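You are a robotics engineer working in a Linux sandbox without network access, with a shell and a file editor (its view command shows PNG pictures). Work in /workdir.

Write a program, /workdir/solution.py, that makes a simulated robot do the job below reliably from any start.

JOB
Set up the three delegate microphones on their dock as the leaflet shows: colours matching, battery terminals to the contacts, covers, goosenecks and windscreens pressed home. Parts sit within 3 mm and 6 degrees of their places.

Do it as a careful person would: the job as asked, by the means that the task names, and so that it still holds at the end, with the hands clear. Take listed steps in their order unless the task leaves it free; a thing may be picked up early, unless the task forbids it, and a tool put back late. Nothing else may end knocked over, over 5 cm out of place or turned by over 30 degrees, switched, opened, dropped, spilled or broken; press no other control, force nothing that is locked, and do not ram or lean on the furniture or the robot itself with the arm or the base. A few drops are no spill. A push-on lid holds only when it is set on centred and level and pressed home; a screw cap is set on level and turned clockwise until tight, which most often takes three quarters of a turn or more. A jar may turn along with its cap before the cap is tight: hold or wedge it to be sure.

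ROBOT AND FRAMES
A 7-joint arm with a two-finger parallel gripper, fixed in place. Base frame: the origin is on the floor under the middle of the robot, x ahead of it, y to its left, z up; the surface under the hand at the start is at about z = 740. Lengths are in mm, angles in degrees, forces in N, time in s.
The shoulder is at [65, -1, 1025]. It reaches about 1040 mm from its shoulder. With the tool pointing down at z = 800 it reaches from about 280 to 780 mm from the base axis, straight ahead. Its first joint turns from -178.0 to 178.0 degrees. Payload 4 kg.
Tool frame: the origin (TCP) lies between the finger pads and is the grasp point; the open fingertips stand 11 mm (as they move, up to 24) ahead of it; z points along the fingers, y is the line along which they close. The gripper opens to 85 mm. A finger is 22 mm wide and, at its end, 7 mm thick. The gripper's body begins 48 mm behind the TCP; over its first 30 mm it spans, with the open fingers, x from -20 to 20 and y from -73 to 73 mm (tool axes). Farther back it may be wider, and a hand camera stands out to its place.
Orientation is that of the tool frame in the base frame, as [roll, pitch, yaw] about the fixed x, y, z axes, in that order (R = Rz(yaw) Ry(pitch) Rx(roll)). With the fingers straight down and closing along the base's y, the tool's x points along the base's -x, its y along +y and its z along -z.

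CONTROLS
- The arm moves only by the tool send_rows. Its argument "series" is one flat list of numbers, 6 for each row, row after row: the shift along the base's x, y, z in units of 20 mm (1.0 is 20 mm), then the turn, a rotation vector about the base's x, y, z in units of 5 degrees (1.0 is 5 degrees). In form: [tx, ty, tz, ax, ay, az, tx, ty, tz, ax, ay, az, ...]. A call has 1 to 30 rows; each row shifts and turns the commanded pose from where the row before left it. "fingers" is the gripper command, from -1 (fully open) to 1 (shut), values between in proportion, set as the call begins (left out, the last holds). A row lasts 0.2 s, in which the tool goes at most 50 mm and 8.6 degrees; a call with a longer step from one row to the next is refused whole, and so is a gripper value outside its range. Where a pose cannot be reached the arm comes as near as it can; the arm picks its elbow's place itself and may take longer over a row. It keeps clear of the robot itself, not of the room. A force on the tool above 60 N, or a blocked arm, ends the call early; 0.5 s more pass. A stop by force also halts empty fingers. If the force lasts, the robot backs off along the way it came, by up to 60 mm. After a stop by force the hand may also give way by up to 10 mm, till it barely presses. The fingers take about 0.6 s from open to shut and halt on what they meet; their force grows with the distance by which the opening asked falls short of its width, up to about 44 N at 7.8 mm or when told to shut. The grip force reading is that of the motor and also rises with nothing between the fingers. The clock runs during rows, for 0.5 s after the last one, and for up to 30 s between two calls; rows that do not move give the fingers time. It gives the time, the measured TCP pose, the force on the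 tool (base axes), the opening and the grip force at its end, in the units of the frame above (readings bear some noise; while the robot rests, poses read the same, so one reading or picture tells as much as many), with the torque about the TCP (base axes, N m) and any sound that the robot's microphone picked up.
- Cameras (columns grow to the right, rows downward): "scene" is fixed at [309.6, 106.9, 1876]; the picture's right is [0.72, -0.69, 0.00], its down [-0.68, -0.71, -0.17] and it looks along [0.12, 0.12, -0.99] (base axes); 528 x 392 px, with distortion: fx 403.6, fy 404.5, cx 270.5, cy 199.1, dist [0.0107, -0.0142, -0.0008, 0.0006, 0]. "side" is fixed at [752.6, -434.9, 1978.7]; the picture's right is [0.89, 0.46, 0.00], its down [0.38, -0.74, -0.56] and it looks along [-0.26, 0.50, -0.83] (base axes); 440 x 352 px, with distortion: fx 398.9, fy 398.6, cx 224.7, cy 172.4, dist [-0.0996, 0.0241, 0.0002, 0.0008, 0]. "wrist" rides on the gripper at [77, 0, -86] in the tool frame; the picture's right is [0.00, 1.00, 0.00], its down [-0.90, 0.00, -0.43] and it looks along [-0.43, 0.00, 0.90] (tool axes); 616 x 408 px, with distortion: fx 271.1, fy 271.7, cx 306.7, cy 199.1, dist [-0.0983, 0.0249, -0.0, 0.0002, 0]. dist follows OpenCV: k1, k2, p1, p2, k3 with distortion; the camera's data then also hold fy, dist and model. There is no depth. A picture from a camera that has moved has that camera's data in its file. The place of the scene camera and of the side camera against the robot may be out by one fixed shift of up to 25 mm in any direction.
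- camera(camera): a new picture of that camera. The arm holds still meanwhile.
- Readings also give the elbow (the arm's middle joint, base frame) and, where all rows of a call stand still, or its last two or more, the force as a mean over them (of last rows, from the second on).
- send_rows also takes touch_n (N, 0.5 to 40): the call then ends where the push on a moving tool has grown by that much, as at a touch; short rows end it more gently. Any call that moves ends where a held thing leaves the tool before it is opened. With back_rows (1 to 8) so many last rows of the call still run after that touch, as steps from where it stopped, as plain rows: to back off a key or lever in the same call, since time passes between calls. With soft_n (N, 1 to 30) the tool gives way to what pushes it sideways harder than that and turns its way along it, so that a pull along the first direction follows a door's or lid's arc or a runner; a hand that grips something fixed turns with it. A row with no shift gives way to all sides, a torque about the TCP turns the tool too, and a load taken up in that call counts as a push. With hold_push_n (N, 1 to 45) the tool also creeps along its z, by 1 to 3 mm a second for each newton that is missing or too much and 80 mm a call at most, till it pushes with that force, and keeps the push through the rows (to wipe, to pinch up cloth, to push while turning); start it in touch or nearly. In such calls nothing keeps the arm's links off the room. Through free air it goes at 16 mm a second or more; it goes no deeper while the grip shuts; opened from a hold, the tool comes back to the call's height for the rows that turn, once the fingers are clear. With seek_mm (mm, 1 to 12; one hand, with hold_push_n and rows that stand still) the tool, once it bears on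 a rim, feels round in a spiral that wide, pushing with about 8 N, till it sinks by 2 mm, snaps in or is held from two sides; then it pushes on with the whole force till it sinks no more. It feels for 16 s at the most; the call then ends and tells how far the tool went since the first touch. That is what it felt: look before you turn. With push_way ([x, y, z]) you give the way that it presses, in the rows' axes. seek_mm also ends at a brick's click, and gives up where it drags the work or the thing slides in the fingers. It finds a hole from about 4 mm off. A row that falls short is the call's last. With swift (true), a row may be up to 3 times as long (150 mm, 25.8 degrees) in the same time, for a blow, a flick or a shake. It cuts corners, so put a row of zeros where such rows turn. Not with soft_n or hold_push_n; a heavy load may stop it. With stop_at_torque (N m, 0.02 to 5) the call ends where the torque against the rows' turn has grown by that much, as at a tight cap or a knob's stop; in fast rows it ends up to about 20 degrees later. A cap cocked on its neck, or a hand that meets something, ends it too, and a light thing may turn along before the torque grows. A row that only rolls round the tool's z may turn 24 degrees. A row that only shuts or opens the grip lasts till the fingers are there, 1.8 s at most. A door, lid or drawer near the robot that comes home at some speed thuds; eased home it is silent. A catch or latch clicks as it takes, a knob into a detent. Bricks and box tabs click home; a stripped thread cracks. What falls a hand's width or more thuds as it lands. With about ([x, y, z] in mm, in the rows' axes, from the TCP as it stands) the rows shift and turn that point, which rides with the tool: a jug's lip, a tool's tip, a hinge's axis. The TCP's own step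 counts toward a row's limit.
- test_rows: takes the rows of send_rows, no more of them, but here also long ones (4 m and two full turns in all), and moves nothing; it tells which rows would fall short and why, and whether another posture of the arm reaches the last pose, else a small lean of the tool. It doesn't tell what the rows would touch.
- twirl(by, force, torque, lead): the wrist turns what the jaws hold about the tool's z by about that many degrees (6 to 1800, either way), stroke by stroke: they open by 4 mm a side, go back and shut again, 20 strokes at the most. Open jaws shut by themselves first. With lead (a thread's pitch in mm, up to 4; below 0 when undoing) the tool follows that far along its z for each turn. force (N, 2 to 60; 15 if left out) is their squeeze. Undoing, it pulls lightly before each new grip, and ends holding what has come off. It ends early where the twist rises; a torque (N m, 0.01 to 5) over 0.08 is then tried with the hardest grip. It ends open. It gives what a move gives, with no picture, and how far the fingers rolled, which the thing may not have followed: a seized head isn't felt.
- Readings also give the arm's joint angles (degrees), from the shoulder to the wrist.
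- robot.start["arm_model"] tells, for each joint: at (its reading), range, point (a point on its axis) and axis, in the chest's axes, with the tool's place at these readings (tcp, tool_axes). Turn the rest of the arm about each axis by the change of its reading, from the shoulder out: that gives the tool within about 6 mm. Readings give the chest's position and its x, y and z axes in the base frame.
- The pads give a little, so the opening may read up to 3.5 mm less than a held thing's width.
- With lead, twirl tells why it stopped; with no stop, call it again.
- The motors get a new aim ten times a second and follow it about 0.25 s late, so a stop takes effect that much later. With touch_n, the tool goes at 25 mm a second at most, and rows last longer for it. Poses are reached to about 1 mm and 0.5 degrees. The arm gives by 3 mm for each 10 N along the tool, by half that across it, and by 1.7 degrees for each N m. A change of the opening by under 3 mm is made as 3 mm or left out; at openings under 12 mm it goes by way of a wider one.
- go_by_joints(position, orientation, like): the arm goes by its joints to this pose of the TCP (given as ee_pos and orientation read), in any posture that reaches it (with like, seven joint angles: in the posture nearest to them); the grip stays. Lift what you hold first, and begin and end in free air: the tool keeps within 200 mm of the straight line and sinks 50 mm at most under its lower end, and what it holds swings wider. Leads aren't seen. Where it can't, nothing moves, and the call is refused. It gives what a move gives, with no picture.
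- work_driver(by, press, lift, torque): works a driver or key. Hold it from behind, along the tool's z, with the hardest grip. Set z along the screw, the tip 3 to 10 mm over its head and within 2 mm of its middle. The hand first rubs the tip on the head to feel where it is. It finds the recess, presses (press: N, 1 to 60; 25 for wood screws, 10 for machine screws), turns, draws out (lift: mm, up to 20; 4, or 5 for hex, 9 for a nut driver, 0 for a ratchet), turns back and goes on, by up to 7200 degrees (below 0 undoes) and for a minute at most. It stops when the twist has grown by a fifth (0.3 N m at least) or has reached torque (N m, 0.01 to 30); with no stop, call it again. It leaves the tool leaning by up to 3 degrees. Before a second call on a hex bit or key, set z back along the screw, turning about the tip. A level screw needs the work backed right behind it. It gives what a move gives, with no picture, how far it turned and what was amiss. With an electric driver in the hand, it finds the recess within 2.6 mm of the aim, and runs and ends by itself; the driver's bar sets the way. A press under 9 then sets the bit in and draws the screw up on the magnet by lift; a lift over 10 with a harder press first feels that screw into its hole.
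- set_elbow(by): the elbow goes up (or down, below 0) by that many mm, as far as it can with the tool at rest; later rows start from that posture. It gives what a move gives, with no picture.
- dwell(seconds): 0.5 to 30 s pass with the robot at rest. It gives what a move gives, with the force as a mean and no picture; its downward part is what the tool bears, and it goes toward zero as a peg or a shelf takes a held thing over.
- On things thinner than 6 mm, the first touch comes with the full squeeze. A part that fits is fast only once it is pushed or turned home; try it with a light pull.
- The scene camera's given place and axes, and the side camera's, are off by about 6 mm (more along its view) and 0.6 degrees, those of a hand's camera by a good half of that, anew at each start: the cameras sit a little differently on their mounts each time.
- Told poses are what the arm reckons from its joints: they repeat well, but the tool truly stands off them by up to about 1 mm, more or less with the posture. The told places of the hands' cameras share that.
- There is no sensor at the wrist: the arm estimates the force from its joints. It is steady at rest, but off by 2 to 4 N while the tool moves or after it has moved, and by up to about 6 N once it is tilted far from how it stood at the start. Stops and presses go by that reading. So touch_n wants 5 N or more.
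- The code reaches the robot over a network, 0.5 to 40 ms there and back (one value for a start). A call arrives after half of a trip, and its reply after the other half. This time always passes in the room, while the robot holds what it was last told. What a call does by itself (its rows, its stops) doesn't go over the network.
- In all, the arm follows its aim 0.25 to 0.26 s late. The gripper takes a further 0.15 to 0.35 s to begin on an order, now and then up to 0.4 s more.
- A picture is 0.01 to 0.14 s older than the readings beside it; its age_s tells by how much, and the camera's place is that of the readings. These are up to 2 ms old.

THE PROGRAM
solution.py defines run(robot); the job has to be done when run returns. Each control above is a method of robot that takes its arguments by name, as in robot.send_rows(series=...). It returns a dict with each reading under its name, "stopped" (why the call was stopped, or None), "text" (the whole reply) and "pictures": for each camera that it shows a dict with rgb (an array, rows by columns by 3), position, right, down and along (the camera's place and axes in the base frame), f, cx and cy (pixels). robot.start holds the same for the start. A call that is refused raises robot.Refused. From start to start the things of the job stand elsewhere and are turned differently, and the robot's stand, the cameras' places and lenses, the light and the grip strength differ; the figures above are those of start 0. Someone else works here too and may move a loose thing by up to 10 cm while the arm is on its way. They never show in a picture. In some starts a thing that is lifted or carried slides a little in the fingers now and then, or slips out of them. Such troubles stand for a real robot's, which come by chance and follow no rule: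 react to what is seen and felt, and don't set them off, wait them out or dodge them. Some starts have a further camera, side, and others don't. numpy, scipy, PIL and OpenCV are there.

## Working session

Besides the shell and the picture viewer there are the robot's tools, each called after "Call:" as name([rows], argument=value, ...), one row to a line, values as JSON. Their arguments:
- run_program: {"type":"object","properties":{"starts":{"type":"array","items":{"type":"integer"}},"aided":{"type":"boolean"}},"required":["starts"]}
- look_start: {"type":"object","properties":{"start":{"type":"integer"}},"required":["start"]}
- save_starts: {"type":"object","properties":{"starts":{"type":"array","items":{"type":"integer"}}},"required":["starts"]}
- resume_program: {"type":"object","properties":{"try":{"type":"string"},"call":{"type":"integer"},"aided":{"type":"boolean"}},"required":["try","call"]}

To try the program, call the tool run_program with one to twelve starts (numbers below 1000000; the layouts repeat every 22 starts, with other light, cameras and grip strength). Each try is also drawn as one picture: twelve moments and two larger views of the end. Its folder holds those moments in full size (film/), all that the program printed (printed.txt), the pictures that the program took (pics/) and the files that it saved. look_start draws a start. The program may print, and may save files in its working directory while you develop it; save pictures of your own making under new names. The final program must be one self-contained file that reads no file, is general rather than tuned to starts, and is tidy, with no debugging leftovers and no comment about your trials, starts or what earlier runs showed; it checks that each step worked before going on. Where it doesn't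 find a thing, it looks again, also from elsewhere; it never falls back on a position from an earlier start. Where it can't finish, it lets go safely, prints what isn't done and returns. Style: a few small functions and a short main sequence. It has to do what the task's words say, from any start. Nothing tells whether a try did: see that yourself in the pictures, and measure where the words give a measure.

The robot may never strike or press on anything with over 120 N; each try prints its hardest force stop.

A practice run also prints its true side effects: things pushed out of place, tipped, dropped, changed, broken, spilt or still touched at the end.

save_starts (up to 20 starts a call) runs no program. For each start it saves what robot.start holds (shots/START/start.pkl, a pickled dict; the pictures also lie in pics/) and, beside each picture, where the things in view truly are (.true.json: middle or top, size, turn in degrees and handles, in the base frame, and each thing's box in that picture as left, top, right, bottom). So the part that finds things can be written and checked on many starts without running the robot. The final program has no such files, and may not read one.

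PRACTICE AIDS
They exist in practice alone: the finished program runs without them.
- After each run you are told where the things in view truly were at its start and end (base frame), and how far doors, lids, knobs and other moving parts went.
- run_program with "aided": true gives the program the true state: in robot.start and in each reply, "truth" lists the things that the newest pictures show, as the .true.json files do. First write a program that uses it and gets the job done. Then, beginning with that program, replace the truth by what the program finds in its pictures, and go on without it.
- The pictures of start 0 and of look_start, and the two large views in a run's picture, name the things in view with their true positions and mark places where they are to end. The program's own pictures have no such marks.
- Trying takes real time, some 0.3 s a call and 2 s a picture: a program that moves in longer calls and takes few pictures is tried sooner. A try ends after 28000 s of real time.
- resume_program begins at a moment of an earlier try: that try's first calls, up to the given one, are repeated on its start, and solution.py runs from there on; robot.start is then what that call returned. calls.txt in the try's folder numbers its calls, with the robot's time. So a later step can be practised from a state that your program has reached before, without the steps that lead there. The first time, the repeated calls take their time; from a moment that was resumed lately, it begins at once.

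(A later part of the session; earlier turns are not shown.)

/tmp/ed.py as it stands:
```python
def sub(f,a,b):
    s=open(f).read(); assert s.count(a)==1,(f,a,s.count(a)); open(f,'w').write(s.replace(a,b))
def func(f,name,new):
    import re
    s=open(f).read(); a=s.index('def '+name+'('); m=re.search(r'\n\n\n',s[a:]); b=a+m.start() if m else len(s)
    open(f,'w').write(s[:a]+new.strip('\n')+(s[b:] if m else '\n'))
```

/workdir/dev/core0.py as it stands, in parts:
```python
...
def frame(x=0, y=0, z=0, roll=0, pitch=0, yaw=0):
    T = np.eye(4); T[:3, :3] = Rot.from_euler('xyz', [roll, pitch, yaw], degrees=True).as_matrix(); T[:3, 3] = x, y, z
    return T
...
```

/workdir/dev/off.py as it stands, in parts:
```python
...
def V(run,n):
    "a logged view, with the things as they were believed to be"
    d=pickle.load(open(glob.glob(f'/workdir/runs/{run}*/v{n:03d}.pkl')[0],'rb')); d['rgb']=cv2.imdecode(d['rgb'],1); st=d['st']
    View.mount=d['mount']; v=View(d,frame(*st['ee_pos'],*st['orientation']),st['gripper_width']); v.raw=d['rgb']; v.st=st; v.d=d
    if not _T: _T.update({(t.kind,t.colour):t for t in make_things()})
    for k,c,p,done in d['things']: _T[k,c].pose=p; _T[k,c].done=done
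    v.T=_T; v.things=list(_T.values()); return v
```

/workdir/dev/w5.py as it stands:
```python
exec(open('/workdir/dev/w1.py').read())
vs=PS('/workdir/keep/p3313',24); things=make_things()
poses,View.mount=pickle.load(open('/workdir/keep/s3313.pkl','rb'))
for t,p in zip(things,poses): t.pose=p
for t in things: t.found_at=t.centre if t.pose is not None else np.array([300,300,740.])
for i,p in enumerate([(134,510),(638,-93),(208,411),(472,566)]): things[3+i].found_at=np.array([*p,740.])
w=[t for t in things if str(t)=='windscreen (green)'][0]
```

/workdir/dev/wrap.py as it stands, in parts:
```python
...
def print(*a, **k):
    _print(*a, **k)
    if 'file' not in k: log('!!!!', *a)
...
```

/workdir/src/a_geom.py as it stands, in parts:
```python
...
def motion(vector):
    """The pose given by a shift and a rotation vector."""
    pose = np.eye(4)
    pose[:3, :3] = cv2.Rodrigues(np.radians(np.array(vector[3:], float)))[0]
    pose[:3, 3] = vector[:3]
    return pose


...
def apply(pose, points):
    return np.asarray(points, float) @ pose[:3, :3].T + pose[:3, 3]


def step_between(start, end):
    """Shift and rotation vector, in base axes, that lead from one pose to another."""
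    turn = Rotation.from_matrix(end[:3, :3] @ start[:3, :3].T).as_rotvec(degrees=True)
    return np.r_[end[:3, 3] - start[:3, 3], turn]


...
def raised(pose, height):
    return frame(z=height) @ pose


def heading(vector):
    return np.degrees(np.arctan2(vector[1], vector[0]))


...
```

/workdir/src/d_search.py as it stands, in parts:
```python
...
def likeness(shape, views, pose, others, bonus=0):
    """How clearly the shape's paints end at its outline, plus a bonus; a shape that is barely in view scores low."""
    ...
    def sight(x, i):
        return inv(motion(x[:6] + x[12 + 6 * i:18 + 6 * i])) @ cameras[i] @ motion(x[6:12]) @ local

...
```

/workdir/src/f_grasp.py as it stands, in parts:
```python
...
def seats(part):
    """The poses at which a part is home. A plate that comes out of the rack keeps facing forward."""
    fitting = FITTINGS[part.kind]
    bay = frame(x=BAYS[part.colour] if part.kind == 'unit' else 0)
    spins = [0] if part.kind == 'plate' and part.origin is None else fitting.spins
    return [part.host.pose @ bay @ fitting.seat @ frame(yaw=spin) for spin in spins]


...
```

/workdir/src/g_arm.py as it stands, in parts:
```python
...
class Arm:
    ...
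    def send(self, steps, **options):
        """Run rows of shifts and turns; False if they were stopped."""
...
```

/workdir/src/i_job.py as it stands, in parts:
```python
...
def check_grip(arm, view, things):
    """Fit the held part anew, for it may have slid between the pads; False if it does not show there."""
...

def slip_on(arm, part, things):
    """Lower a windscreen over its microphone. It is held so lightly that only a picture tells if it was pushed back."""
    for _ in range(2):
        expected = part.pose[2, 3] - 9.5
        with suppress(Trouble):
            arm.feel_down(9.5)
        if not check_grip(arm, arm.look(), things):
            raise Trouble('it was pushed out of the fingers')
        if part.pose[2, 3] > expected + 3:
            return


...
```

```bash
cd /workdir; cp -r src keep/src_029; cp /tmp/ed.py dev/ed.py; python - <<'E'
exec(open('dev/ed.py').read())
sub('src/i_job.py','def slip_on(arm, part, things):','''def swivel(arm, view):
    """How far a held windscreen has swung about its dome, as a step of its mouth in base axes."""
    part, rated = arm.held, []
    dome = frame(*apply(part.pose, [0, 0, 24]))
    for turn in np.outer(np.arange(-40, 41, 5), arm.pose[:3, 1]):
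        pose = dome @ motion([0, 0, 0, *turn]) @ inv(dome) @ part.pose
        rated.append((likeness(part.gripped, [view], pose, []), pose))
    return step_between(part.pose, best_first(rated)[0][1])[:3]


def slip_on(arm, part, things):''')
E
cat > dev/w8.py <<'E'
exec(open('/workdir/dev/w5.py').read())
import re
class A:
    edge_on=False
    def hold(s,p,ih): s.held,s.in_hand,p.pose=p,ih,s.pose@ih
_bf=best_first
def best_first(r):
    global R; R=list(r); return _bf(R)
def show(): return ' '.join('%2d'%(100*x[0]) for x in R)
for name,ks in (('red',(609,611,617,619)),('green',(639,641,648,650))):
    w=[t for t in things if str(t)==f'windscreen ({name})'][0]
    a=A(); a.pose=vs[ks[0]].tool; w.origin=frame(pitch=90)
    s=seats(w)[0]; a.hold(w,inv(a.pose)@raised(s,44)@frame(yaw=heading(inv(s)[:3,:3]@a.pose[:3,1])-90))
    for k in (ks[0],)*3+ks:
        a.pose=vs[k].tool; a.hold(w,a.in_hand); r=check_grip(a,vs[k],things); print(k,r,swivel(a,vs[k]),show())
n=0;out=[]
for f in sorted(glob.glob('/workdir/runs/0*/log.txt')):
    run=f.split('/')[-2]
    if run<'014': continue
    for m in re.finditer(r'FELT windscreen \((\w+)\) \w+ off seat \[(.*?)\]\n  #\d+ LOOK v(\d+)\n  GRIP.*\n',open(f).read()):
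        if abs(float(m[2].split(',')[0]))>8: continue
        v=V(run,int(m[3])); w=v.T['windscreen',m[1]]; a=A(); a.pose=v.tool; a.hold(w,inv(v.tool)@w.pose); w.origin=frame(pitch=90)
        r=check_grip(a,v,v.things); s=swivel(a,v); n+=1; out.append(norm(s))
        if norm(s)>1: print(run,m[3],m[1],r,s,show())
print(n,np.unique(np.round(out),return_counts=True))
E
OMP_NUM_THREADS=1 OPENBLAS_NUM_THREADS=1 python dev/w8.py
```

```text
609 True [ 3.81 -1.69  0.37] 31 28 27 28 31 37 39 38 35 34 27 20 18 16 15 16 26
609 True [ 3.81 -1.69  0.36] 37 31 32 31 37 44 44 42 37 36 30 21 19 20 16 17 29
609 True [ 3.81 -1.69  0.36] 45 33 33 36 38 47 48 44 38 37 34 23 20 22 20 23 33
609 True [ 5.68 -2.53  0.79] 48 40 39 39 42 52 51 48 42 40 36 26 23 24 25 27 40
611 True [ 5.67 -2.52  0.83] 65 63 58 62 65 66 66 63 61 60 57 48 44 42 49 50 51
617 True [10.95 -4.88  3.24] 59 58 59 58 58 56 58 56 58 57 50 44 43 41 49 52 55
619 True [-14.12   6.24   5.58] 51 49 51 47 49 49 50 51 53 52 47 39 39 42 46 51 56
639 True [ 3.27 13.41  4.22] 66 67 57 57 66 65 67 66 65 66 65 58 48 45 39 34 39
639 True [ 3.67 15.05  5.43] 67 67 57 58 67 66 66 66 66 67 65 57 49 45 42 34 40
639 True [ 3.67 15.05  5.42] 68 67 57 59 66 66 66 66 66 67 65 57 49 46 41 34 39
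639 True [ 3.27 13.43  4.16] 67 67 58 59 66 67 66 66 66 67 65 58 49 46 41 34 39
641 True [ 3.25 13.41  4.25] 65 67 62 65 65 64 62 63 63 65 64 59 54 47 38 36 42
648 True [-1.46 -6.03  0.88] 37 36 38 38 41 39 40 41 43 47 55 64 62 54 37 35 40
650 True [ -3.22 -13.35   4.44] 31 28 27 26 31 30 32 32 31 33 35 36 33 35 47 55 54
014_start25 60 red True [-3.07  5.38  0.95] 55 53 52 53 53 51 53 57 57 55 58 62 44 39 38 45 50
014_start25 61 red True [ 5.04 -8.83  2.15] 53 57 58 58 56 54 54 51 53 52 47 41 39 38 37 45 51
014_start25 65 green True [-3.17 -2.7   0.42] 42 42 41 44 45 46 47 48 49 50 50 46 40 31 26 28 29
014_start25 66 green True [-3.16 -2.7   0.43] 35 34 38 38 36 38 40 42 45 44 47 43 38 31 26 30 29
014_start25 70 blue True [-1.6  -1.34  0.11] 46 45 43 42 45 45 50 50 50 51 50 46 39 37 38 40 39
014_start25 71 blue True [1.61 1.34 0.08] 37 37 38 37 39 39 40 43 43 42 40 39 31 33 35 37 35
014_start29 56 red True [-0.37  2.06  0.12] 54 53 55 56 54 58 58 57 58 61 55 45 39 35 38 46 55
014_start29 61 green True [-3.89 -1.48  0.37] 49 52 50 49 49 49 50 55 55 58 59 55 41 38 33 32 42
014_start29 62 green True [-3.89 -1.48  0.38] 52 53 49 49 50 51 51 58 58 62 62 61 46 40 36 39 48
014_start29 66 blue True [-11.58 -10.1    5.77] 37 29 28 28 32 30 30 36 36 37 39 40 31 28 23 26 41
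014_start29 67 blue True [-4.67 -4.08  0.89] 30 24 23 25 27 26 28 32 32 35 35 37 26 24 26 27 31
014_start32 64 red True [-5.01 -6.49  1.51] 15 15 15 16 15 16 22 20 22 24 25 27 30 30 20 15 17
014_start32 65 red True [-5.02 -6.48  1.51] 16 17 16 16 14 20 20 21 23 25 25 29 30 30 19 13 17
014_start32 69 green True [-3.53 -2.21  0.41] 48 44 45 44 45 44 51 52 53 56 58 54 45 39 30 32 36
014_start32 70 green True [-3.53 -2.21  0.42] 42 38 38 38 41 45 51 52 53 56 57 52 41 33 30 36 39
014_start32 74 blue True [-1.59  3.85  0.38] 56 54 51 54 55 55 58 59 58 60 60 48 41 41 39 43 46
014_start32 75 blue True [-1.59  3.85  0.39] 52 52 47 50 52 52 52 53 52 55 55 42 40 42 41 46 49
014_start35 52 red True [-1.9   0.88  0.13] 54 52 52 54 55 56 57 58 59 59 57 43 38 36 35 38 56
014_start35 53 red True [-1.9   0.88  0.13] 46 43 46 48 50 52 52 54 53 56 53 39 31 31 33 40 54
014_start35 57 green True [-1.03 -4.03  0.42] 49 46 49 46 49 49 54 58 57 59 60 53 42 36 33 33 46
014_start35 58 green True [0.52 2.03 0.06] 45 39 40 39 44 45 53 57 55 57 56 48 39 37 32 34 47
014_start35 68 green True [-1.9   0.87  0.11] 14 18 20 23 25 29 33 43 45 50 39 32 33 35 37 42 43
014_start35 69 green True [-1.9   0.87  0.1 ] 17 21 23 26 28 35 38 42 44 46 38 36 35 34 37 38 38
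014_start35 90 green True [-1.9   0.87  0.09] 15 19 18 19 24 26 31 41 41 46 34 33 35 38 41 43 40
014_start35 91 green True [-1.9   0.87  0.08] 14 18 17 17 15 25 31 35 37 40 31 32 35 33 36 34 34
014_start35 101 green True [-1.91  0.86  0.09] 20 25 25 28 27 31 34 44 51 56 50 42 42 41 43 46 46
014_start35 102 green True [-1.91  0.86  0.09] 26 31 34 35 35 39 44 46 50 51 49 44 42 39 40 42 44
014_start35 112 green True [-1.9   0.87  0.1 ] 18 22 24 26 26 28 31 42 46 51 47 41 41 41 44 48 45
014_start35 113 green True [-1.9   0.87  0.1 ] 17 20 22 24 23 29 30 35 40 45 41 40 38 37 38 42 41
014_start35 123 green True [-1.91  0.85  0.07] 17 21 20 19 24 23 33 41 46 46 39 39 41 43 44 43 41
014_start35 124 green True [-14.17   6.34   5.35] 21 21 20 20 26 34 41 40 32 29 29 33 33 36 42 41 44
014_start35 127 green True [-13.99   6.34   5.81] 19 19 22 22 22 20 29 34 36 38 34 34 35 38 36 39 39
014_start35 134 blue True [-1.07 -4.02  0.41] 52 53 47 49 53 51 55 58 58 59 59 55 42 36 30 34 45
014_start35 135 blue True [0.54 2.02 0.06] 45 47 43 40 47 46 50 55 54 55 55 50 41 38 34 43 49
014_start35 145 blue True [-0.54 -2.02  0.08] 22 21 27 30 31 33 48 53 59 61 52 52 49 43 40 43 48
014_start35 146 blue True [-0.54 -2.02  0.08] 20 19 24 27 27 30 42 51 55 56 48 48 42 40 40 40 44
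014_start35 156 blue True [-0.52 -2.02  0.11] 24 24 28 31 33 34 53 59 61 64 64 57 56 52 49 53 54
014_start35 157 blue True [-0.53 -2.02  0.1 ] 25 24 29 32 35 36 51 57 59 63 59 53 49 46 47 48 49
014_start35 167 blue True [-0.52 -2.03  0.12] 23 22 30 30 30 30 48 54 58 61 59 58 51 43 41 45 50
014_start35 168 blue True [-0.52 -2.02  0.13] 20 20 27 28 29 30 42 52 57 58 56 51 46 40 38 42 44
014_start35 178 blue True [-1.2  -1.71  0.11] 22 25 26 26 30 31 33 39 49 55 54 48 45 46 48 52 49
014_start35 179 blue True [-1.2  -1.71  0.11] 23 25 25 25 30 31 34 39 43 49 48 47 41 39 39 43 43
014_start35 189 blue True [-1.19 -1.72  0.13] 23 24 25 25 28 29 34 43 48 53 48 46 43 41 46 46 42
014_start35 190 blue True [-1.19 -1.72  0.13] 22 25 25 25 28 30 35 40 45 50 46 46 41 39 41 42 40
014_start35 200 blue True [-0.54 -2.02  0.1 ] 23 22 26 29 31 33 51 56 60 62 57 55 51 46 44 48 50
014_start35 201 blue True [-0.54 -2.02  0.1 ] 26 24 29 32 34 38 49 53 56 57 54 49 43 45 47 45 45
014_start36 58 red True [-2.07  0.28  0.13] 55 56 52 56 57 59 61 64 64 64 64 53 48 49 46 50 59
014_start36 59 red True [ 2.07 -0.28  0.05] 49 49 48 50 50 53 56 60 59 59 59 48 45 48 48 52 58
014_start36 68 blue True [ 0.08 -2.09  0.12] 42 41 43 43 44 45 47 48 53 54 53 48 40 36 35 28 34
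014_start36 69 blue True [-0.08  2.08 -0.21] 32 33 31 31 33 38 44 49 47 49 41 34 33 29 26 43  7
014_start37 52 red True [ 1.93 -0.8   0.07] 58 58 55 56 59 59 59 62 61 61 61 49 41 41 40 47 59
014_start37 53 red True [ 1.93 -0.8   0.05] 49 47 46 47 51 53 55 56 56 56 54 41 35 38 39 44 54
014_start37 58 green True [0.42 2.05 0.09] 39 38 35 37 36 37 45 48 47 45 41 40 33 32 28 27 32
014_start37 62 blue True [-0.29  2.07  0.08] 49 49 46 46 49 47 50 51 50 47 47 44 35 29 25 22 31
014_start37 63 blue True [-0.29  2.07  0.08] 46 46 42 42 45 47 50 52 50 47 44 39 30 29 24 29 38
014_start38 63 green True [-6.19 -0.32  0.88] 35 40 44 50 55 60 62 62 62 62 62 62 59 59 59 54 54
014_start38 64 green True [-6.13 -0.32  1.23] 40 42 46 50 59 61 60 62 62 59 60 63 61 60 59 56 57
014_start38 69 blue True [ 1.01 -4.04  0.45] 51 50 51 51 50 51 54 56 56 55 57 47 40 37 29 41 49
014_start38 70 blue True [-0.51  2.03  0.06] 48 47 43 48 48 50 52 56 54 55 54 45 34 34 33 42 48
014_start39 52 red True [ 4.45 -6.86  1.6 ] 30 40 39 39 40 37 39 39 39 39 39 40 45 42 41 35 24
014_start39 53 red True [ 1.14 -1.75  0.13] 38 46 53 51 52 49 46 48 51 53 53 50 46 43 40 42 43
014_start39 55 red False [ 1.12 -1.76  0.11] 30 32 31 31 24 25 20 22 27 32 28 26 28 24 14  8  8
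014_start39 82 green True [-4.17 -0.18  0.34] 58 59 54 56 58 59 61 63 63 63 64 55 50 48 43 49 52
014_start39 87 blue True [-3.98  1.22  0.42] 56 57 52 54 56 54 57 58 57 58 58 46 41 42 41 41 47
014_start39 88 blue True [-2.    0.61  0.12] 47 44 41 44 46 49 53 53 52 54 52 42 37 40 41 42 46
015_start41 153 red False [-9.88 11.84  5.63]  0  0  0  0  0  0  0  0  0  0  0  0  0  0  0  0  0
015_start41 167 green True [-2.76 -7.72  1.5 ] 35 34 32 34 35 35 36 37 39 39 44 53 54 51 38 31 36
015_start41 168 green True [ -5.19 -14.49   5.71] 31 32 34 32 31 29 32 32 31 31 31 32 31 31 36 51 54
015_start41 184 green True [-3.43 -9.54  2.25] 36 35 33 35 35 35 35 37 38 38 42 47 56 57 53 35 34
015_start41 185 green True [-3.41 -9.55  2.27] 36 34 36 37 40 31 30 31 28 29 32 35 35 50 47 38 47
015_start41 190 blue True [ 0.04 -4.16  0.42] 34 39 39 40 38 39 40 41 44 44 47 39 32 30 23 26 35
015_start42 126 red True [-1.92  0.84  0.11] 58 57 55 56 56 58 57 60 61 62 60 48 45 44 42 52 61
015_start42 127 red True [-14.06   6.12   5.87] 50 46 43 45 49 53 55 57 59 58 55 43 41 43 45 53 59
015_start43 219 red True [ 0.15 -2.09  0.11] 39 37 39 41 42 42 47 48 49 51 48 43 34 29 29 29 40
015_start43 220 red True [ 0.15 -2.09  0.11] 33 30 32 34 36 38 41 45 45 47 45 39 28 30 28 30 44
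015_start43 224 green True [-1.88  0.92  0.11] 56 58 56 57 58 58 60 60 60 62 59 50 46 47 46 44 50
015_start43 225 green True [ 3.75 -1.84  0.32] 50 52 46 46 49 51 54 53 52 47 40 36 32 43 45 51 49
015_start44 104 red True [-1.89  0.9   0.1 ] 58 59 58 60 60 59 60 61 61 61 60 49 42 49 47 50 55
015_start44 105 red True [-1.89  0.9   0.1 ] 55 52 48 47 53 54 58 59 59 59 56 45 37 48 50 53 55
015_start44 114 green True [-1.06 -4.03  0.38] 40 48 54 57 56 57 58 58 59 60 60 59 50 46 43 40 37
015_start44 115 green True [-1.07 -4.03  0.39] 40 46 52 54 54 54 56 56 55 56 57 55 49 45 40 36 32
015_start44 129 blue True [ 0.17 -2.08  0.1 ] 45 46 50 48 49 50 51 51 50 51 51 41 34 29 28 32 39
015_start44 130 blue True [-0.83 10.12  2.19] 40 43 48 48 47 46 46 47 46 47 46 39 33 28 29 37 38
015_start45 128 red True [-1.8   1.06  0.1 ] 57 58 56 58 57 59 59 59 59 61 58 48 40 39 33 53 58
015_start45 129 red True [-1.8   1.06  0.1 ] 53 52 46 49 53 54 54 55 55 58 55 42 35 36 34 55 55
015_start45 133 green True [-1.37 -3.93  0.41] 55 54 52 54 53 54 57 58 60 60 60 51 43 39 31 43 54
015_start45 138 blue True [-0.01 -2.09  0.13] 41 38 38 40 42 42 45 48 48 50 49 44 36 34 28 32 48
015_start45 139 blue True [0.   2.09 0.07] 38 36 32 34 39 40 45 47 41 42 41 35 31 31 31 32 45
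015_start46 177 green True [-1.81  1.05  0.08] 43 41 40 39 42 45 50 59 61 62 57 44 44 46 47 35 11
015_start46 178 green True [-1.81  1.05  0.1 ] 37 39 40 41 41 45 48 57 60 61 59 47 41 44 49 27  6
015_start46 182 blue True [1.44 3.92 0.27] 46 48 52 52 55 55 55 53 53 53 51 54 47 43 40 40 45
015_start46 183 blue True [1.43 3.92 0.25] 44 47 50 49 52 52 54 51 50 51 50 50 43 41 37 39 41
015_start47 131 red True [-1.05  1.81  0.11] 51 49 46 50 49 51 54 56 57 57 54 43 42 43 45 51 57
015_start47 135 green True [-1.6  -1.34  0.12] 42 42 39 41 40 43 44 47 47 48 43 42 37 29 24 25 41
015_start47 140 blue True [-3.17 -2.69  0.42] 46 47 45 47 47 48 52 54 56 55 56 47 44 40 36 38 43
015_start47 141 blue True [-1.59 -1.35  0.13] 41 40 40 43 45 47 51 51 53 54 52 44 39 36 35 34 42
016_start48 77 red True [-0.92  1.88  0.07] 58 59 59 57 60 60 60 60 61 62 62 52 44 40 40 53 59
016_start48 78 red True [-0.92  1.88  0.07] 54 53 51 49 53 56 57 59 59 60 57 48 39 40 41 56 56
016_start48 82 green True [-1.69 -1.23  0.1 ] 38 38 38 37 40 43 51 58 59 59 55 43 36 33 34 24  6
016_start48 83 green True [-1.7  -1.22  0.1 ] 35 36 38 37 40 43 50 53 58 60 57 42 37 34 36 24  1
016_start48 87 blue True [-3.45 -5.17  0.8 ] 41 42 43 43 40 43 45 44 45 46 48 50 48 46 41 42 44
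016_start48 88 blue True [-3.45 -5.17  0.8 ] 37 39 44 44 42 45 47 42 42 43 43 47 47 47 42 42 44
016_start49 79 red True [-1.98  0.66  0.12] 59 60 58 59 60 59 60 61 61 62 53 46 41 42 47 50 58
016_start49 80 red True [ 1.99 -0.66  0.05] 51 49 48 49 52 53 56 58 58 57 48 40 39 42 49 53 58
016_start49 96 blue True [ 1.09 -1.78  0.1 ] 42 44 46 47 46 47 50 52 53 54 53 48 37 36 29 35 38
016_start50 86 red True [-2.06  0.33  0.09] 61 60 59 60 62 61 61 65 66 67 63 54 53 50 46 47 58
016_start50 87 red True [-15.22   2.47   5.63] 52 52 54 52 53 51 58 58 58 57 52 43 43 42 42 47 59
016_start50 92 green True [-0.68 -1.98  0.1 ] 51 49 51 49 51 52 56 55 57 57 57 50 44 40 39 48 54
016_start51 133 green True [-0.38  2.06  0.09] 53 53 52 53 52 55 58 60 60 61 60 51 41 47 45 49 57
016_start51 134 green True [ 0.39 -2.06  0.08] 43 42 39 42 45 48 53 56 54 55 52 44 37 42 38 48 52
016_start51 138 blue True [1.59 1.36 0.05] 45 43 42 44 44 44 47 53 53 52 51 44 36 29 26 31 45
016_start51 139 blue True [1.59 1.36 0.04] 34 35 36 36 33 34 40 49 48 48 47 42 32 30 29 31 44
016_start52 103 red True [-3.93  1.38  0.4 ] 61 59 58 55 59 59 59 59 59 61 63 55 45 42 41 54 53
016_start52 104 red True [-3.93  1.37  0.41] 50 51 47 46 47 47 51 55 54 55 56 46 40 40 41 54 56
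016_start53 127 green True [ 0.04 -4.17  0.36] 41 42 37 39 42 42 43 45 47 48 48 45 32 28 24 28 37
016_start53 128 green True [ 0.02 -2.09  0.1 ] 32 31 29 31 36 34 41 44 46 48 47 46 35 32 29 25 38
017_start54 56 red True [-1.26 -1.67  0.11] 31 31 29 35 34 31 35 28 37 41 39 38 37 35 23 20 25
017_start54 57 red True [-1.26 -1.67  0.12] 24 26 25 27 29 30 30 29 32 37 35 34 35 31 20 17 23
017_start54 61 green True [-3.52 -2.23  0.35] 48 46 44 45 46 46 49 54 53 54 55 48 38 32 30 31 43
017_start54 62 green True [1.77 1.12 0.1 ] 44 40 36 38 44 46 49 55 53 53 52 44 32 31 32 32 43
017_start54 66 blue True [-1.59  3.85  0.4 ] 55 53 52 56 55 55 57 58 58 58 59 49 39 38 36 25 46
017_start54 67 blue True [-1.59  3.85  0.41] 53 50 50 50 53 53 54 57 56 57 57 47 40 40 38 37 49
017_start55 194 blue True [1.27 1.66 0.09] 45 45 45 46 47 50 53 53 52 52 48 43 34 34 32 41 53
017_start55 195 blue True [1.27 1.66 0.08] 40 38 38 39 41 44 51 53 51 50 45 38 31 35 33 41 52
017_start56 68 red True [-3.47  2.3   0.44] 56 57 51 55 57 57 57 57 58 61 62 54 48 47 44 50 53
017_start56 69 red True [-3.47  2.29  0.46] 56 55 47 51 51 55 53 55 55 58 58 49 42 45 44 50 48
017_start56 73 green True [-1.75  1.15  0.11] 39 39 40 40 43 44 50 57 64 66 65 56 44 46 41 43 11
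017_start56 74 green True [-1.75  1.15  0.11] 38 38 39 41 40 40 47 54 61 61 60 55 41 43 41 46  7
017_start56 79 blue True [-0.14 -2.09  0.08] 45 47 47 47 47 49 49 48 50 51 51 43 38 39 37 46 43
017_start57 57 red True [-3.81  1.7   0.34] 58 58 56 56 58 60 60 60 61 67 67 57 49 48 47 49 61
017_start57 58 red True [-1.91  0.85  0.08] 56 52 43 45 51 56 57 57 63 65 63 51 45 45 46 52 61
017_start57 62 green True [-1.02 -4.03  0.43] 47 49 45 47 50 51 53 55 56 56 59 52 35 33 32 32 39
017_start57 67 blue True [-1.05 -4.03  0.38] 53 51 48 48 51 51 53 55 56 58 58 51 38 35 32 30 39
017_start57 68 blue True [-1.05 -4.03  0.39] 50 46 45 43 47 51 52 55 55 56 56 47 36 36 34 35 42
017_start58 58 red True [-15.18   2.11   5.89] 51 54 55 54 51 50 50 51 53 55 56 42 37 40 39 50 57
017_start58 63 green True [-1.22 -3.98  0.39] 40 43 41 41 42 39 44 49 52 53 53 50 40 37 34 26 32
017_start58 67 blue True [ 0.19 -4.16  0.36] 42 40 41 40 41 43 47 50 49 49 50 48 34 29 28 26 21
017_start58 68 blue True [ 0.09 -2.09  0.09] 37 35 33 35 35 39 44 47 48 50 48 44 30 29 30 23 15
017_start59 61 red True [-1.93  0.81  0.11] 60 59 55 58 58 59 61 63 64 64 60 44 43 41 53 55 54
017_start59 62 red True [-1.93  0.81  0.11] 52 51 52 53 54 57 59 60 59 61 60 47 42 37 53 55 53
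017_start59 66 green True [-0.44 -2.05  0.1 ] 50 53 49 51 50 52 56 58 58 59 54 45 40 34 27 26 49
017_start59 72 blue True [-0.29  2.07  0.06] 44 42 38 42 43 44 46 48 46 45 43 34 31 29 25 28 34
017_start60 56 red True [ 5.99 -1.65  0.77] 57 54 53 56 57 58 57 56 57 57 54 44 38 38 44 46 56
017_start60 57 red True [-14.82   4.08   5.77] 53 49 43 51 53 55 54 55 56 56 55 42 35 35 44 52 57
017_start60 61 green True [4.16 0.3  0.29] 38 45 49 56 59 61 62 60 60 61 60 61 61 59 56 53 48
017_start60 62 green True [-10.07  -0.68   2.47] 40 47 51 54 59 61 61 60 60 60 60 61 60 61 57 52 46
017_start60 67 blue True [-0.52  2.03  0.08] 55 52 50 50 49 50 57 60 57 56 57 51 41 39 34 45 54
017_start60 68 blue True [-0.52  2.03  0.08] 45 44 43 44 46 49 53 57 55 54 52 44 34 36 33 43 51
017_start61 52 red True [-1.13  1.76  0.12] 27 31 34 40 39 42 45 46 42 38 36 35 39 35 37 36 37
017_start61 53 red True [-1.13  1.76  0.12] 31 34 36 40 41 44 45 46 43 40 40 40 40 38 37 34 37
017_start61 57 green True [2.09 0.1  0.08] 52 51 56 55 56 54 58 61 60 60 60 52 45 48 43 46 57
017_start61 58 green True [-4.16 -0.2   0.39] 48 47 46 51 50 50 55 58 58 59 64 53 42 42 44 50 59
017_start61 62 blue True [-2.    0.62  0.1 ] 56 54 54 54 56 56 60 61 63 65 64 57 48 47 44 48 51
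017_start61 63 blue True [-2.    0.62  0.11] 48 46 46 46 49 48 56 58 61 62 62 53 46 47 45 48 54
017_start62 52 red True [-1.62  1.33  0.1 ] 44 44 45 42 44 49 56 60 62 63 56 43 39 43 44 47 10
017_start62 57 green True [-0.7  -4.11  0.36] 40 43 41 42 42 41 42 45 45 46 46 39 27 24 22 25 28
017_start62 58 green True [-0.35 -2.06  0.09] 35 35 33 33 35 38 40 45 45 46 45 36 25 25 26 26 29
017_start62 62 blue True [-0.36 -2.06  0.09] 47 45 42 45 47 45 45 50 51 51 48 38 37 36 31 38 43
017_start63 52 red True [-3.64  2.03  0.35] 44 49 55 56 56 55 58 60 60 62 62 57 50 46 42 42 44
017_start63 53 red True [-3.64  2.03  0.37] 45 49 55 56 58 57 59 60 60 61 62 57 50 46 43 43 44
017_start63 57 green True [-0.72 -1.96  0.14] 35 35 36 34 35 38 39 44 57 58 54 42 31 30 39 21  7
017_start63 62 blue True [ 0.05 -4.16  0.4 ] 46 47 45 45 48 47 52 56 57 58 58 54 44 39 37 43 51
017_start63 63 blue True [ 0.06 -4.16  0.4 ] 39 41 42 42 42 40 45 51 50 52 53 49 40 37 38 43 47
021_start53 56 red True [-3.6   2.09  0.41] 58 57 52 55 57 57 56 57 59 60 60 46 42 39 37 39 56
021_start53 62 green True [-1.41 -3.92  0.39] 48 48 49 49 49 47 52 56 58 59 59 56 40 33 31 40 46
021_start53 63 green True [-2.1  -5.84  0.86] 43 45 44 44 43 41 49 54 58 60 60 61 46 38 38 44 48
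021_start53 68 blue True [ 0.03 -4.17  0.39] 39 41 39 39 40 37 42 48 50 49 51 50 39 36 31 31 44
021_start55 61 red True [-1.63  3.84  0.31] 57 59 59 58 60 59 59 61 61 62 63 50 44 42 41 53 60
021_start55 66 green True [-1.76 -1.13  0.1 ] 42 48 52 50 52 52 55 53 53 56 54 50 44 40 35 39 29
021_start55 67 green True [3.51 2.24 0.37] 42 50 52 53 53 53 56 54 53 54 55 53 47 38 32 33 33
021_start55 71 blue True [1.28 1.65 0.1 ] 50 49 46 47 50 51 53 54 53 50 51 44 40 41 39 42 52
021_start55 72 blue True [-1.28 -1.66  0.09] 41 41 40 41 44 44 48 51 53 55 53 50 38 35 37 40 52
021_start57 52 red True [-1.91  0.85  0.1 ] 57 56 52 54 55 56 59 58 62 64 64 55 47 45 43 48 56
021_start57 53 red True [-1.91  0.85  0.1 ] 52 48 46 45 50 54 56 56 58 60 59 48 42 42 43 48 59
021_start57 57 green True [-0.51 -2.03  0.1 ] 54 51 49 49 49 48 51 55 56 57 57 50 40 37 35 33 31
021_start57 58 green True [-0.51 -2.03  0.1 ] 47 44 41 41 44 43 49 52 52 53 53 47 36 38 37 31 34
021_start57 62 blue True [-1.04 -4.03  0.38] 54 52 50 50 51 50 52 54 57 57 58 51 39 38 35 37 42
021_start57 63 blue True [-1.04 -4.03  0.39] 50 48 42 44 46 46 49 53 56 56 56 50 36 36 36 30 35
021_start99 52 red True [-0.81  1.93  0.06] 59 60 59 60 62 62 62 63 63 63 60 50 45 43 42 54 58
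021_start99 53 red True [-5.96 14.33  5.34] 50 50 48 50 48 45 49 51 52 52 51 42 37 38 33 52 58
021_start99 57 green True [-1.76 -1.13  0.1 ] 49 51 53 52 51 54 55 55 54 57 56 56 46 40 34 33 38
021_start99 58 green True [3.51 2.25 0.35] 48 49 54 53 52 54 55 53 52 52 52 50 44 38 32 31 35
021_start99 62 blue True [1.27 1.66 0.08] 54 55 50 52 54 53 55 58 55 53 52 46 38 38 37 42 49
022_start44 73 red True [-1.9   0.87  0.09] 58 56 56 58 60 59 61 61 60 62 61 50 43 47 47 50 56
022_start44 74 red True [-14.01   6.44   5.63] 50 48 51 49 51 49 55 56 54 55 54 42 41 47 48 54 56
022_start44 78 green True [0.54 2.02 0.08] 52 47 49 50 51 51 55 56 54 54 53 46 38 29 28 37 39
022_start44 79 green True [0.54 2.02 0.07] 43 38 39 39 44 46 52 53 52 51 50 40 33 30 29 37 36
022_start44 84 blue True [-0.17  2.08  0.11] 44 46 44 44 47 49 48 50 49 48 49 39 32 27 27 27 35
022_start44 85 blue True [-0.17  2.08  0.11] 43 44 43 42 44 45 48 51 50 49 50 43 34 31 34 35 40
022_start46 70 red True [-1.31  1.63  0.08] 58 56 55 55 56 57 57 59 60 61 60 46 40 39 43 47 56
022_start46 71 red True [-1.31  1.63  0.08] 53 48 44 48 50 53 53 54 57 58 57 42 37 37 45 48 57
022_start46 75 green True [-1.79  1.08  0.13] 38 37 40 36 38 40 41 47 61 61 60 45 41 44 50 25  9
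022_start46 76 green True [-1.79  1.08  0.15] 35 36 39 38 40 44 44 52 58 60 58 42 40 38 45 27  4
022_start46 80 blue True [3.61 9.52 2.05] 49 54 56 57 52 56 57 56 57 55 54 54 48 45 43 42 39
022_start46 81 blue True [1.47 3.91 0.26] 47 52 55 54 52 56 56 55 55 55 54 54 48 44 42 41 44
022_start48 53 red True [-0.92  1.88  0.11] 56 56 56 57 59 58 59 60 61 62 61 49 43 42 38 46 57
022_start48 54 red True [-6.75 13.83  5.73] 45 43 44 44 47 48 50 55 55 54 54 42 40 44 45 51 58
022_start48 67 green True [3.35 2.49 0.36] 51 54 51 53 54 55 59 57 55 54 50 47 38 32 30 31 38
022_start48 68 green True [3.35 2.49 0.36] 45 45 42 44 43 45 52 50 48 46 42 40 34 31 32 30 37
022_start48 73 blue True [1.16 1.74 0.09] 43 45 50 51 49 56 59 59 58 57 54 55 54 50 45 45 48
022_start50 64 green True [0.66 1.98 0.08] 50 47 49 48 53 56 59 61 58 59 56 46 43 42 40 45 52
022_start50 69 blue True [-0.05  2.09  0.1 ] 42 42 40 40 44 47 49 52 52 52 52 44 38 39 37 39 50
022_start58 74 red True [-4.12  0.56  0.43] 60 60 59 58 59 59 58 59 61 61 63 50 43 41 40 49 51
022_start58 79 green True [-1.86 -5.92  0.83] 35 35 32 34 35 35 36 37 42 42 51 56 52 46 33 30 29
022_start58 80 green True [-3.03 -9.66  2.32] 40 40 37 38 40 39 38 39 36 36 39 41 51 52 39 42 47
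022_start58 84 blue True [ 0.22 -4.16  0.38] 45 41 40 40 42 43 46 48 47 49 51 45 35 29 28 19 22
022_start58 85 blue True [ 0.22 -4.16  0.38] 39 39 35 34 38 40 45 48 47 47 49 44 33 29 29 28 25
022_start62 59 red True [-1.6   1.35  0.1 ] 42 41 41 40 41 45 48 59 61 62 55 40 36 43 42 30 11
022_start62 60 red True [-1.6   1.35  0.1 ] 41 40 41 42 44 48 51 57 60 61 52 41 38 38 41 35  3
022_start62 64 green True [-0.35 -2.06  0.1 ] 40 42 42 42 43 42 44 49 49 51 50 42 28 29 26 25 32
022_start62 73 blue True [-0.74 -4.11  0.32] 47 47 48 48 46 48 43 43 45 50 50 45 35 34 34 33 35
022_start62 74 blue True [-0.37 -2.06  0.06] 36 37 38 40 37 35 36 37 40 44 44 38 31 31 31 32 27
028_start43 56 red True [ 0.17 -2.08  0.1 ] 36 38 37 39 42 43 44 46 48 49 46 42 32 26 24 28 43
028_start43 57 red True [ 0.17 -2.08  0.1 ] 33 34 31 32 38 40 44 44 46 48 44 39 28 25 25 31 40
028_start43 61 green True [-2.9   2.99  0.4 ] 33 39 39 40 44 51 57 63 70 70 71 66 62 59 56 54 54
028_start43 66 blue True [-3.74  1.83  0.4 ] 51 51 50 50 52 52 53 55 55 57 59 49 41 41 40 42 46
028_start43 67 blue True [-3.74  1.83  0.42] 52 55 55 54 54 52 51 53 53 54 57 47 41 41 38 43 52
028_start47 57 red True [-1.06  1.8   0.09] 56 54 53 54 58 58 59 63 62 65 61 48 47 46 46 54 56
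028_start47 58 red True [-1.06  1.8   0.09] 54 50 46 53 53 54 56 59 60 63 59 47 42 44 46 55 56
028_start47 62 green True [-1.59 -1.37  0.05] 39 39 40 42 41 42 46 47 48 49 45 42 36 31 28 30 45
028_start47 63 green True [1.58 1.36 0.14] 38 36 32 35 38 41 44 47 46 46 42 37 32 31 25 25 44
028_start47 67 blue True [-3.16 -2.71  0.39] 45 45 49 46 48 48 51 54 55 56 57 49 44 43 40 40 47
028_start47 68 blue True [-3.16 -2.71  0.39] 40 40 39 38 41 45 46 49 52 51 52 42 38 37 28 30 44
028_start49 52 red True [-1.1   1.78  0.07] 47 48 47 48 48 48 50 51 50 51 51 42 36 30 24 26 32
028_start49 53 red True [-2.18  3.55  0.33] 42 41 39 40 44 46 48 47 47 46 42 36 30 29 24 26 35
028_start49 62 blue True [ 1.1  -1.78  0.11] 44 46 48 48 45 46 51 53 53 55 55 50 41 39 36 39 41
028_start49 63 blue True [-1.1   1.78  0.08] 39 40 45 43 41 44 51 52 52 49 49 42 38 37 37 39 36
028_start54 52 red True [-1.27 -1.66  0.12] 31 30 30 33 31 31 36 35 35 42 42 41 39 37 24 21 28
028_start54 53 red True [-2.53 -3.31  0.42] 30 30 30 34 32 32 35 34 34 41 42 41 39 38 25 22 27
028_start54 57 green True [-3.52 -2.23  0.34] 50 50 47 47 50 51 51 52 53 53 54 45 34 31 29 30 39
028_start54 58 green True [-3.53 -2.23  0.33] 41 39 41 38 42 43 46 48 49 48 49 42 35 31 30 33 38
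028_start54 62 blue True [-0.79  1.94  0.09] 55 57 54 54 55 56 56 59 59 60 60 50 40 38 37 32 48
028_start54 63 blue True [-0.79  1.94  0.1 ] 54 51 51 50 53 53 54 55 56 58 58 48 40 41 40 45 52
028_start57 53 red True [-1.91  0.85  0.11] 55 53 51 51 51 56 57 58 58 61 61 54 40 38 32 52 55
028_start57 54 red True [-1.91  0.85  0.11] 50 45 44 43 45 50 53 54 59 59 58 47 44 46 40 55 59
028_start57 58 green True [-0.5  -2.03  0.11] 52 51 49 48 50 51 50 51 55 57 56 51 39 36 32 33 39
028_start57 59 green True [-0.5  -2.03  0.11] 46 44 38 40 43 43 47 50 52 52 52 46 35 35 32 34 40
028_start57 63 blue True [-1.04 -4.03  0.4 ] 53 50 45 48 50 49 51 55 56 57 59 53 39 36 34 34 39
028_start57 64 blue True [-0.53 -2.02  0.1 ] 53 49 43 44 47 50 53 53 55 56 55 46 35 36 36 32 38
028_start62 52 red True [-1.6   1.35  0.11] 41 40 41 39 41 45 53 59 60 61 53 39 36 42 43 46  9
028_start62 53 red True [-1.6   1.35  0.11] 40 40 42 41 45 50 55 58 59 61 55 42 38 41 42 47  2
028_start62 57 green True [0.35 2.06 0.08] 43 45 44 44 45 42 44 48 47 47 47 37 26 26 26 26 27
028_start62 58 green True [0.36 2.06 0.07] 41 40 36 37 39 37 43 46 44 45 44 36 23 25 28 31 27
028_start62 62 blue True [-0.36 -2.06  0.1 ] 47 45 43 45 45 46 45 50 51 51 48 38 37 38 34 39 42
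028_start62 63 blue True [-0.36 -2.06  0.1 ] 41 38 36 38 39 42 42 47 48 48 44 37 36 38 35 40 42
286 (array([ 0.,  2.,  4.,  6.,  8., 10., 16.]), array([ 41, 146,  67,   9,   4,   7,  12]))
```

```bash
cd /workdir; cat > dev/w9.py <<'E'
exec(open('/workdir/dev/off.py').read())
import re
class A:
    edge_on=False
    def hold(s,p,ih): s.held,s.in_hand,p.pose=p,ih,s.pose@ih
    def look(s): return s.v
out=[]
for f in sorted(glob.glob('/workdir/runs/0*/log.txt')):
    run=f.split('/')[-2]
    if run<'015': continue
    for m in re.finditer(r'LOOK v(\d+)\n  GRIP windscreen \((\w+)\) True.*\n  HOST True.*\n(?:  #\d+ send.*\n)*  BROUGHT',open(f).read()):
        v=V(run,int(m[1])); T=v.d['truth']
        if not T or m[2]=='blue': continue
        w=v.T['windscreen',m[2]]; a=A(); a.v=v; a.pose=v.tool; a.hold(w,inv(v.tool)@w.pose); w.origin=frame(pitch=90)
        sight(a,w.host,v.things)
        def true(name,c):
            cs=[np.array(t['centre']) for t in T if name in t['name']]; return min(cs,key=lambda x:norm(x-c)) if cs else c+99
        R=v.tool[:3,:3].T
        ef=R@(true('windscreen',w.centre)-w.centre); eh=R@(true('goose',w.host.centre)-w.host.centre)
        if max(norm(ef),norm(eh))<8: out.append((run,m[1],m[2],ef,eh,v.tool[2,0]))
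E_=np.array([np.r_[o[3],o[4],o[4]-o[3]] for o in out]); print(len(out)); print('foam, host, host-foam (tool axes)'); print(E_.mean(0)); print(E_.std(0)); print(np.sort(E_[:,8]))
for o in out:
    if abs((o[4]-o[3])[2])>1.3 or abs((o[4]-o[3])[1])>1.3: print(o[:3],o[3],o[4])
E
OMP_NUM_THREADS=1 OPENBLAS_NUM_THREADS=1 python dev/w9.py | head -40
```

```text
21
foam, host, host-foam (tool axes)
[-0.3  -0.08  0.66 -0.16 -0.31 -0.05  0.14 -0.23 -0.7 ]
[0.64 0.52 0.78 0.48 0.72 0.84 0.41 0.44 0.69]
[-1.72 -1.67 -1.53 -1.35 -1.29 -1.24 -1.23 -1.23 -1.11 -0.77 -0.7  -0.66 -0.63 -0.46 -0.34 -0.24  0.04  0.12  0.22  0.3   0.7 ]
('016_start50', '90', 'green') [-0.83  1.37  2.3 ] [-0.03  1.51  0.94]
('028_start49', '51', 'red') [-1.29  0.33  0.64] [-0.41 -0.05 -0.89]
('028_start54', '51', 'red') [-0.02 -0.42  0.8 ] [ 0.23 -0.24 -0.93]
('028_start57', '57', 'green') [-0.57  0.14 -0.04] [ 0.14 -0.05 -1.71]
```

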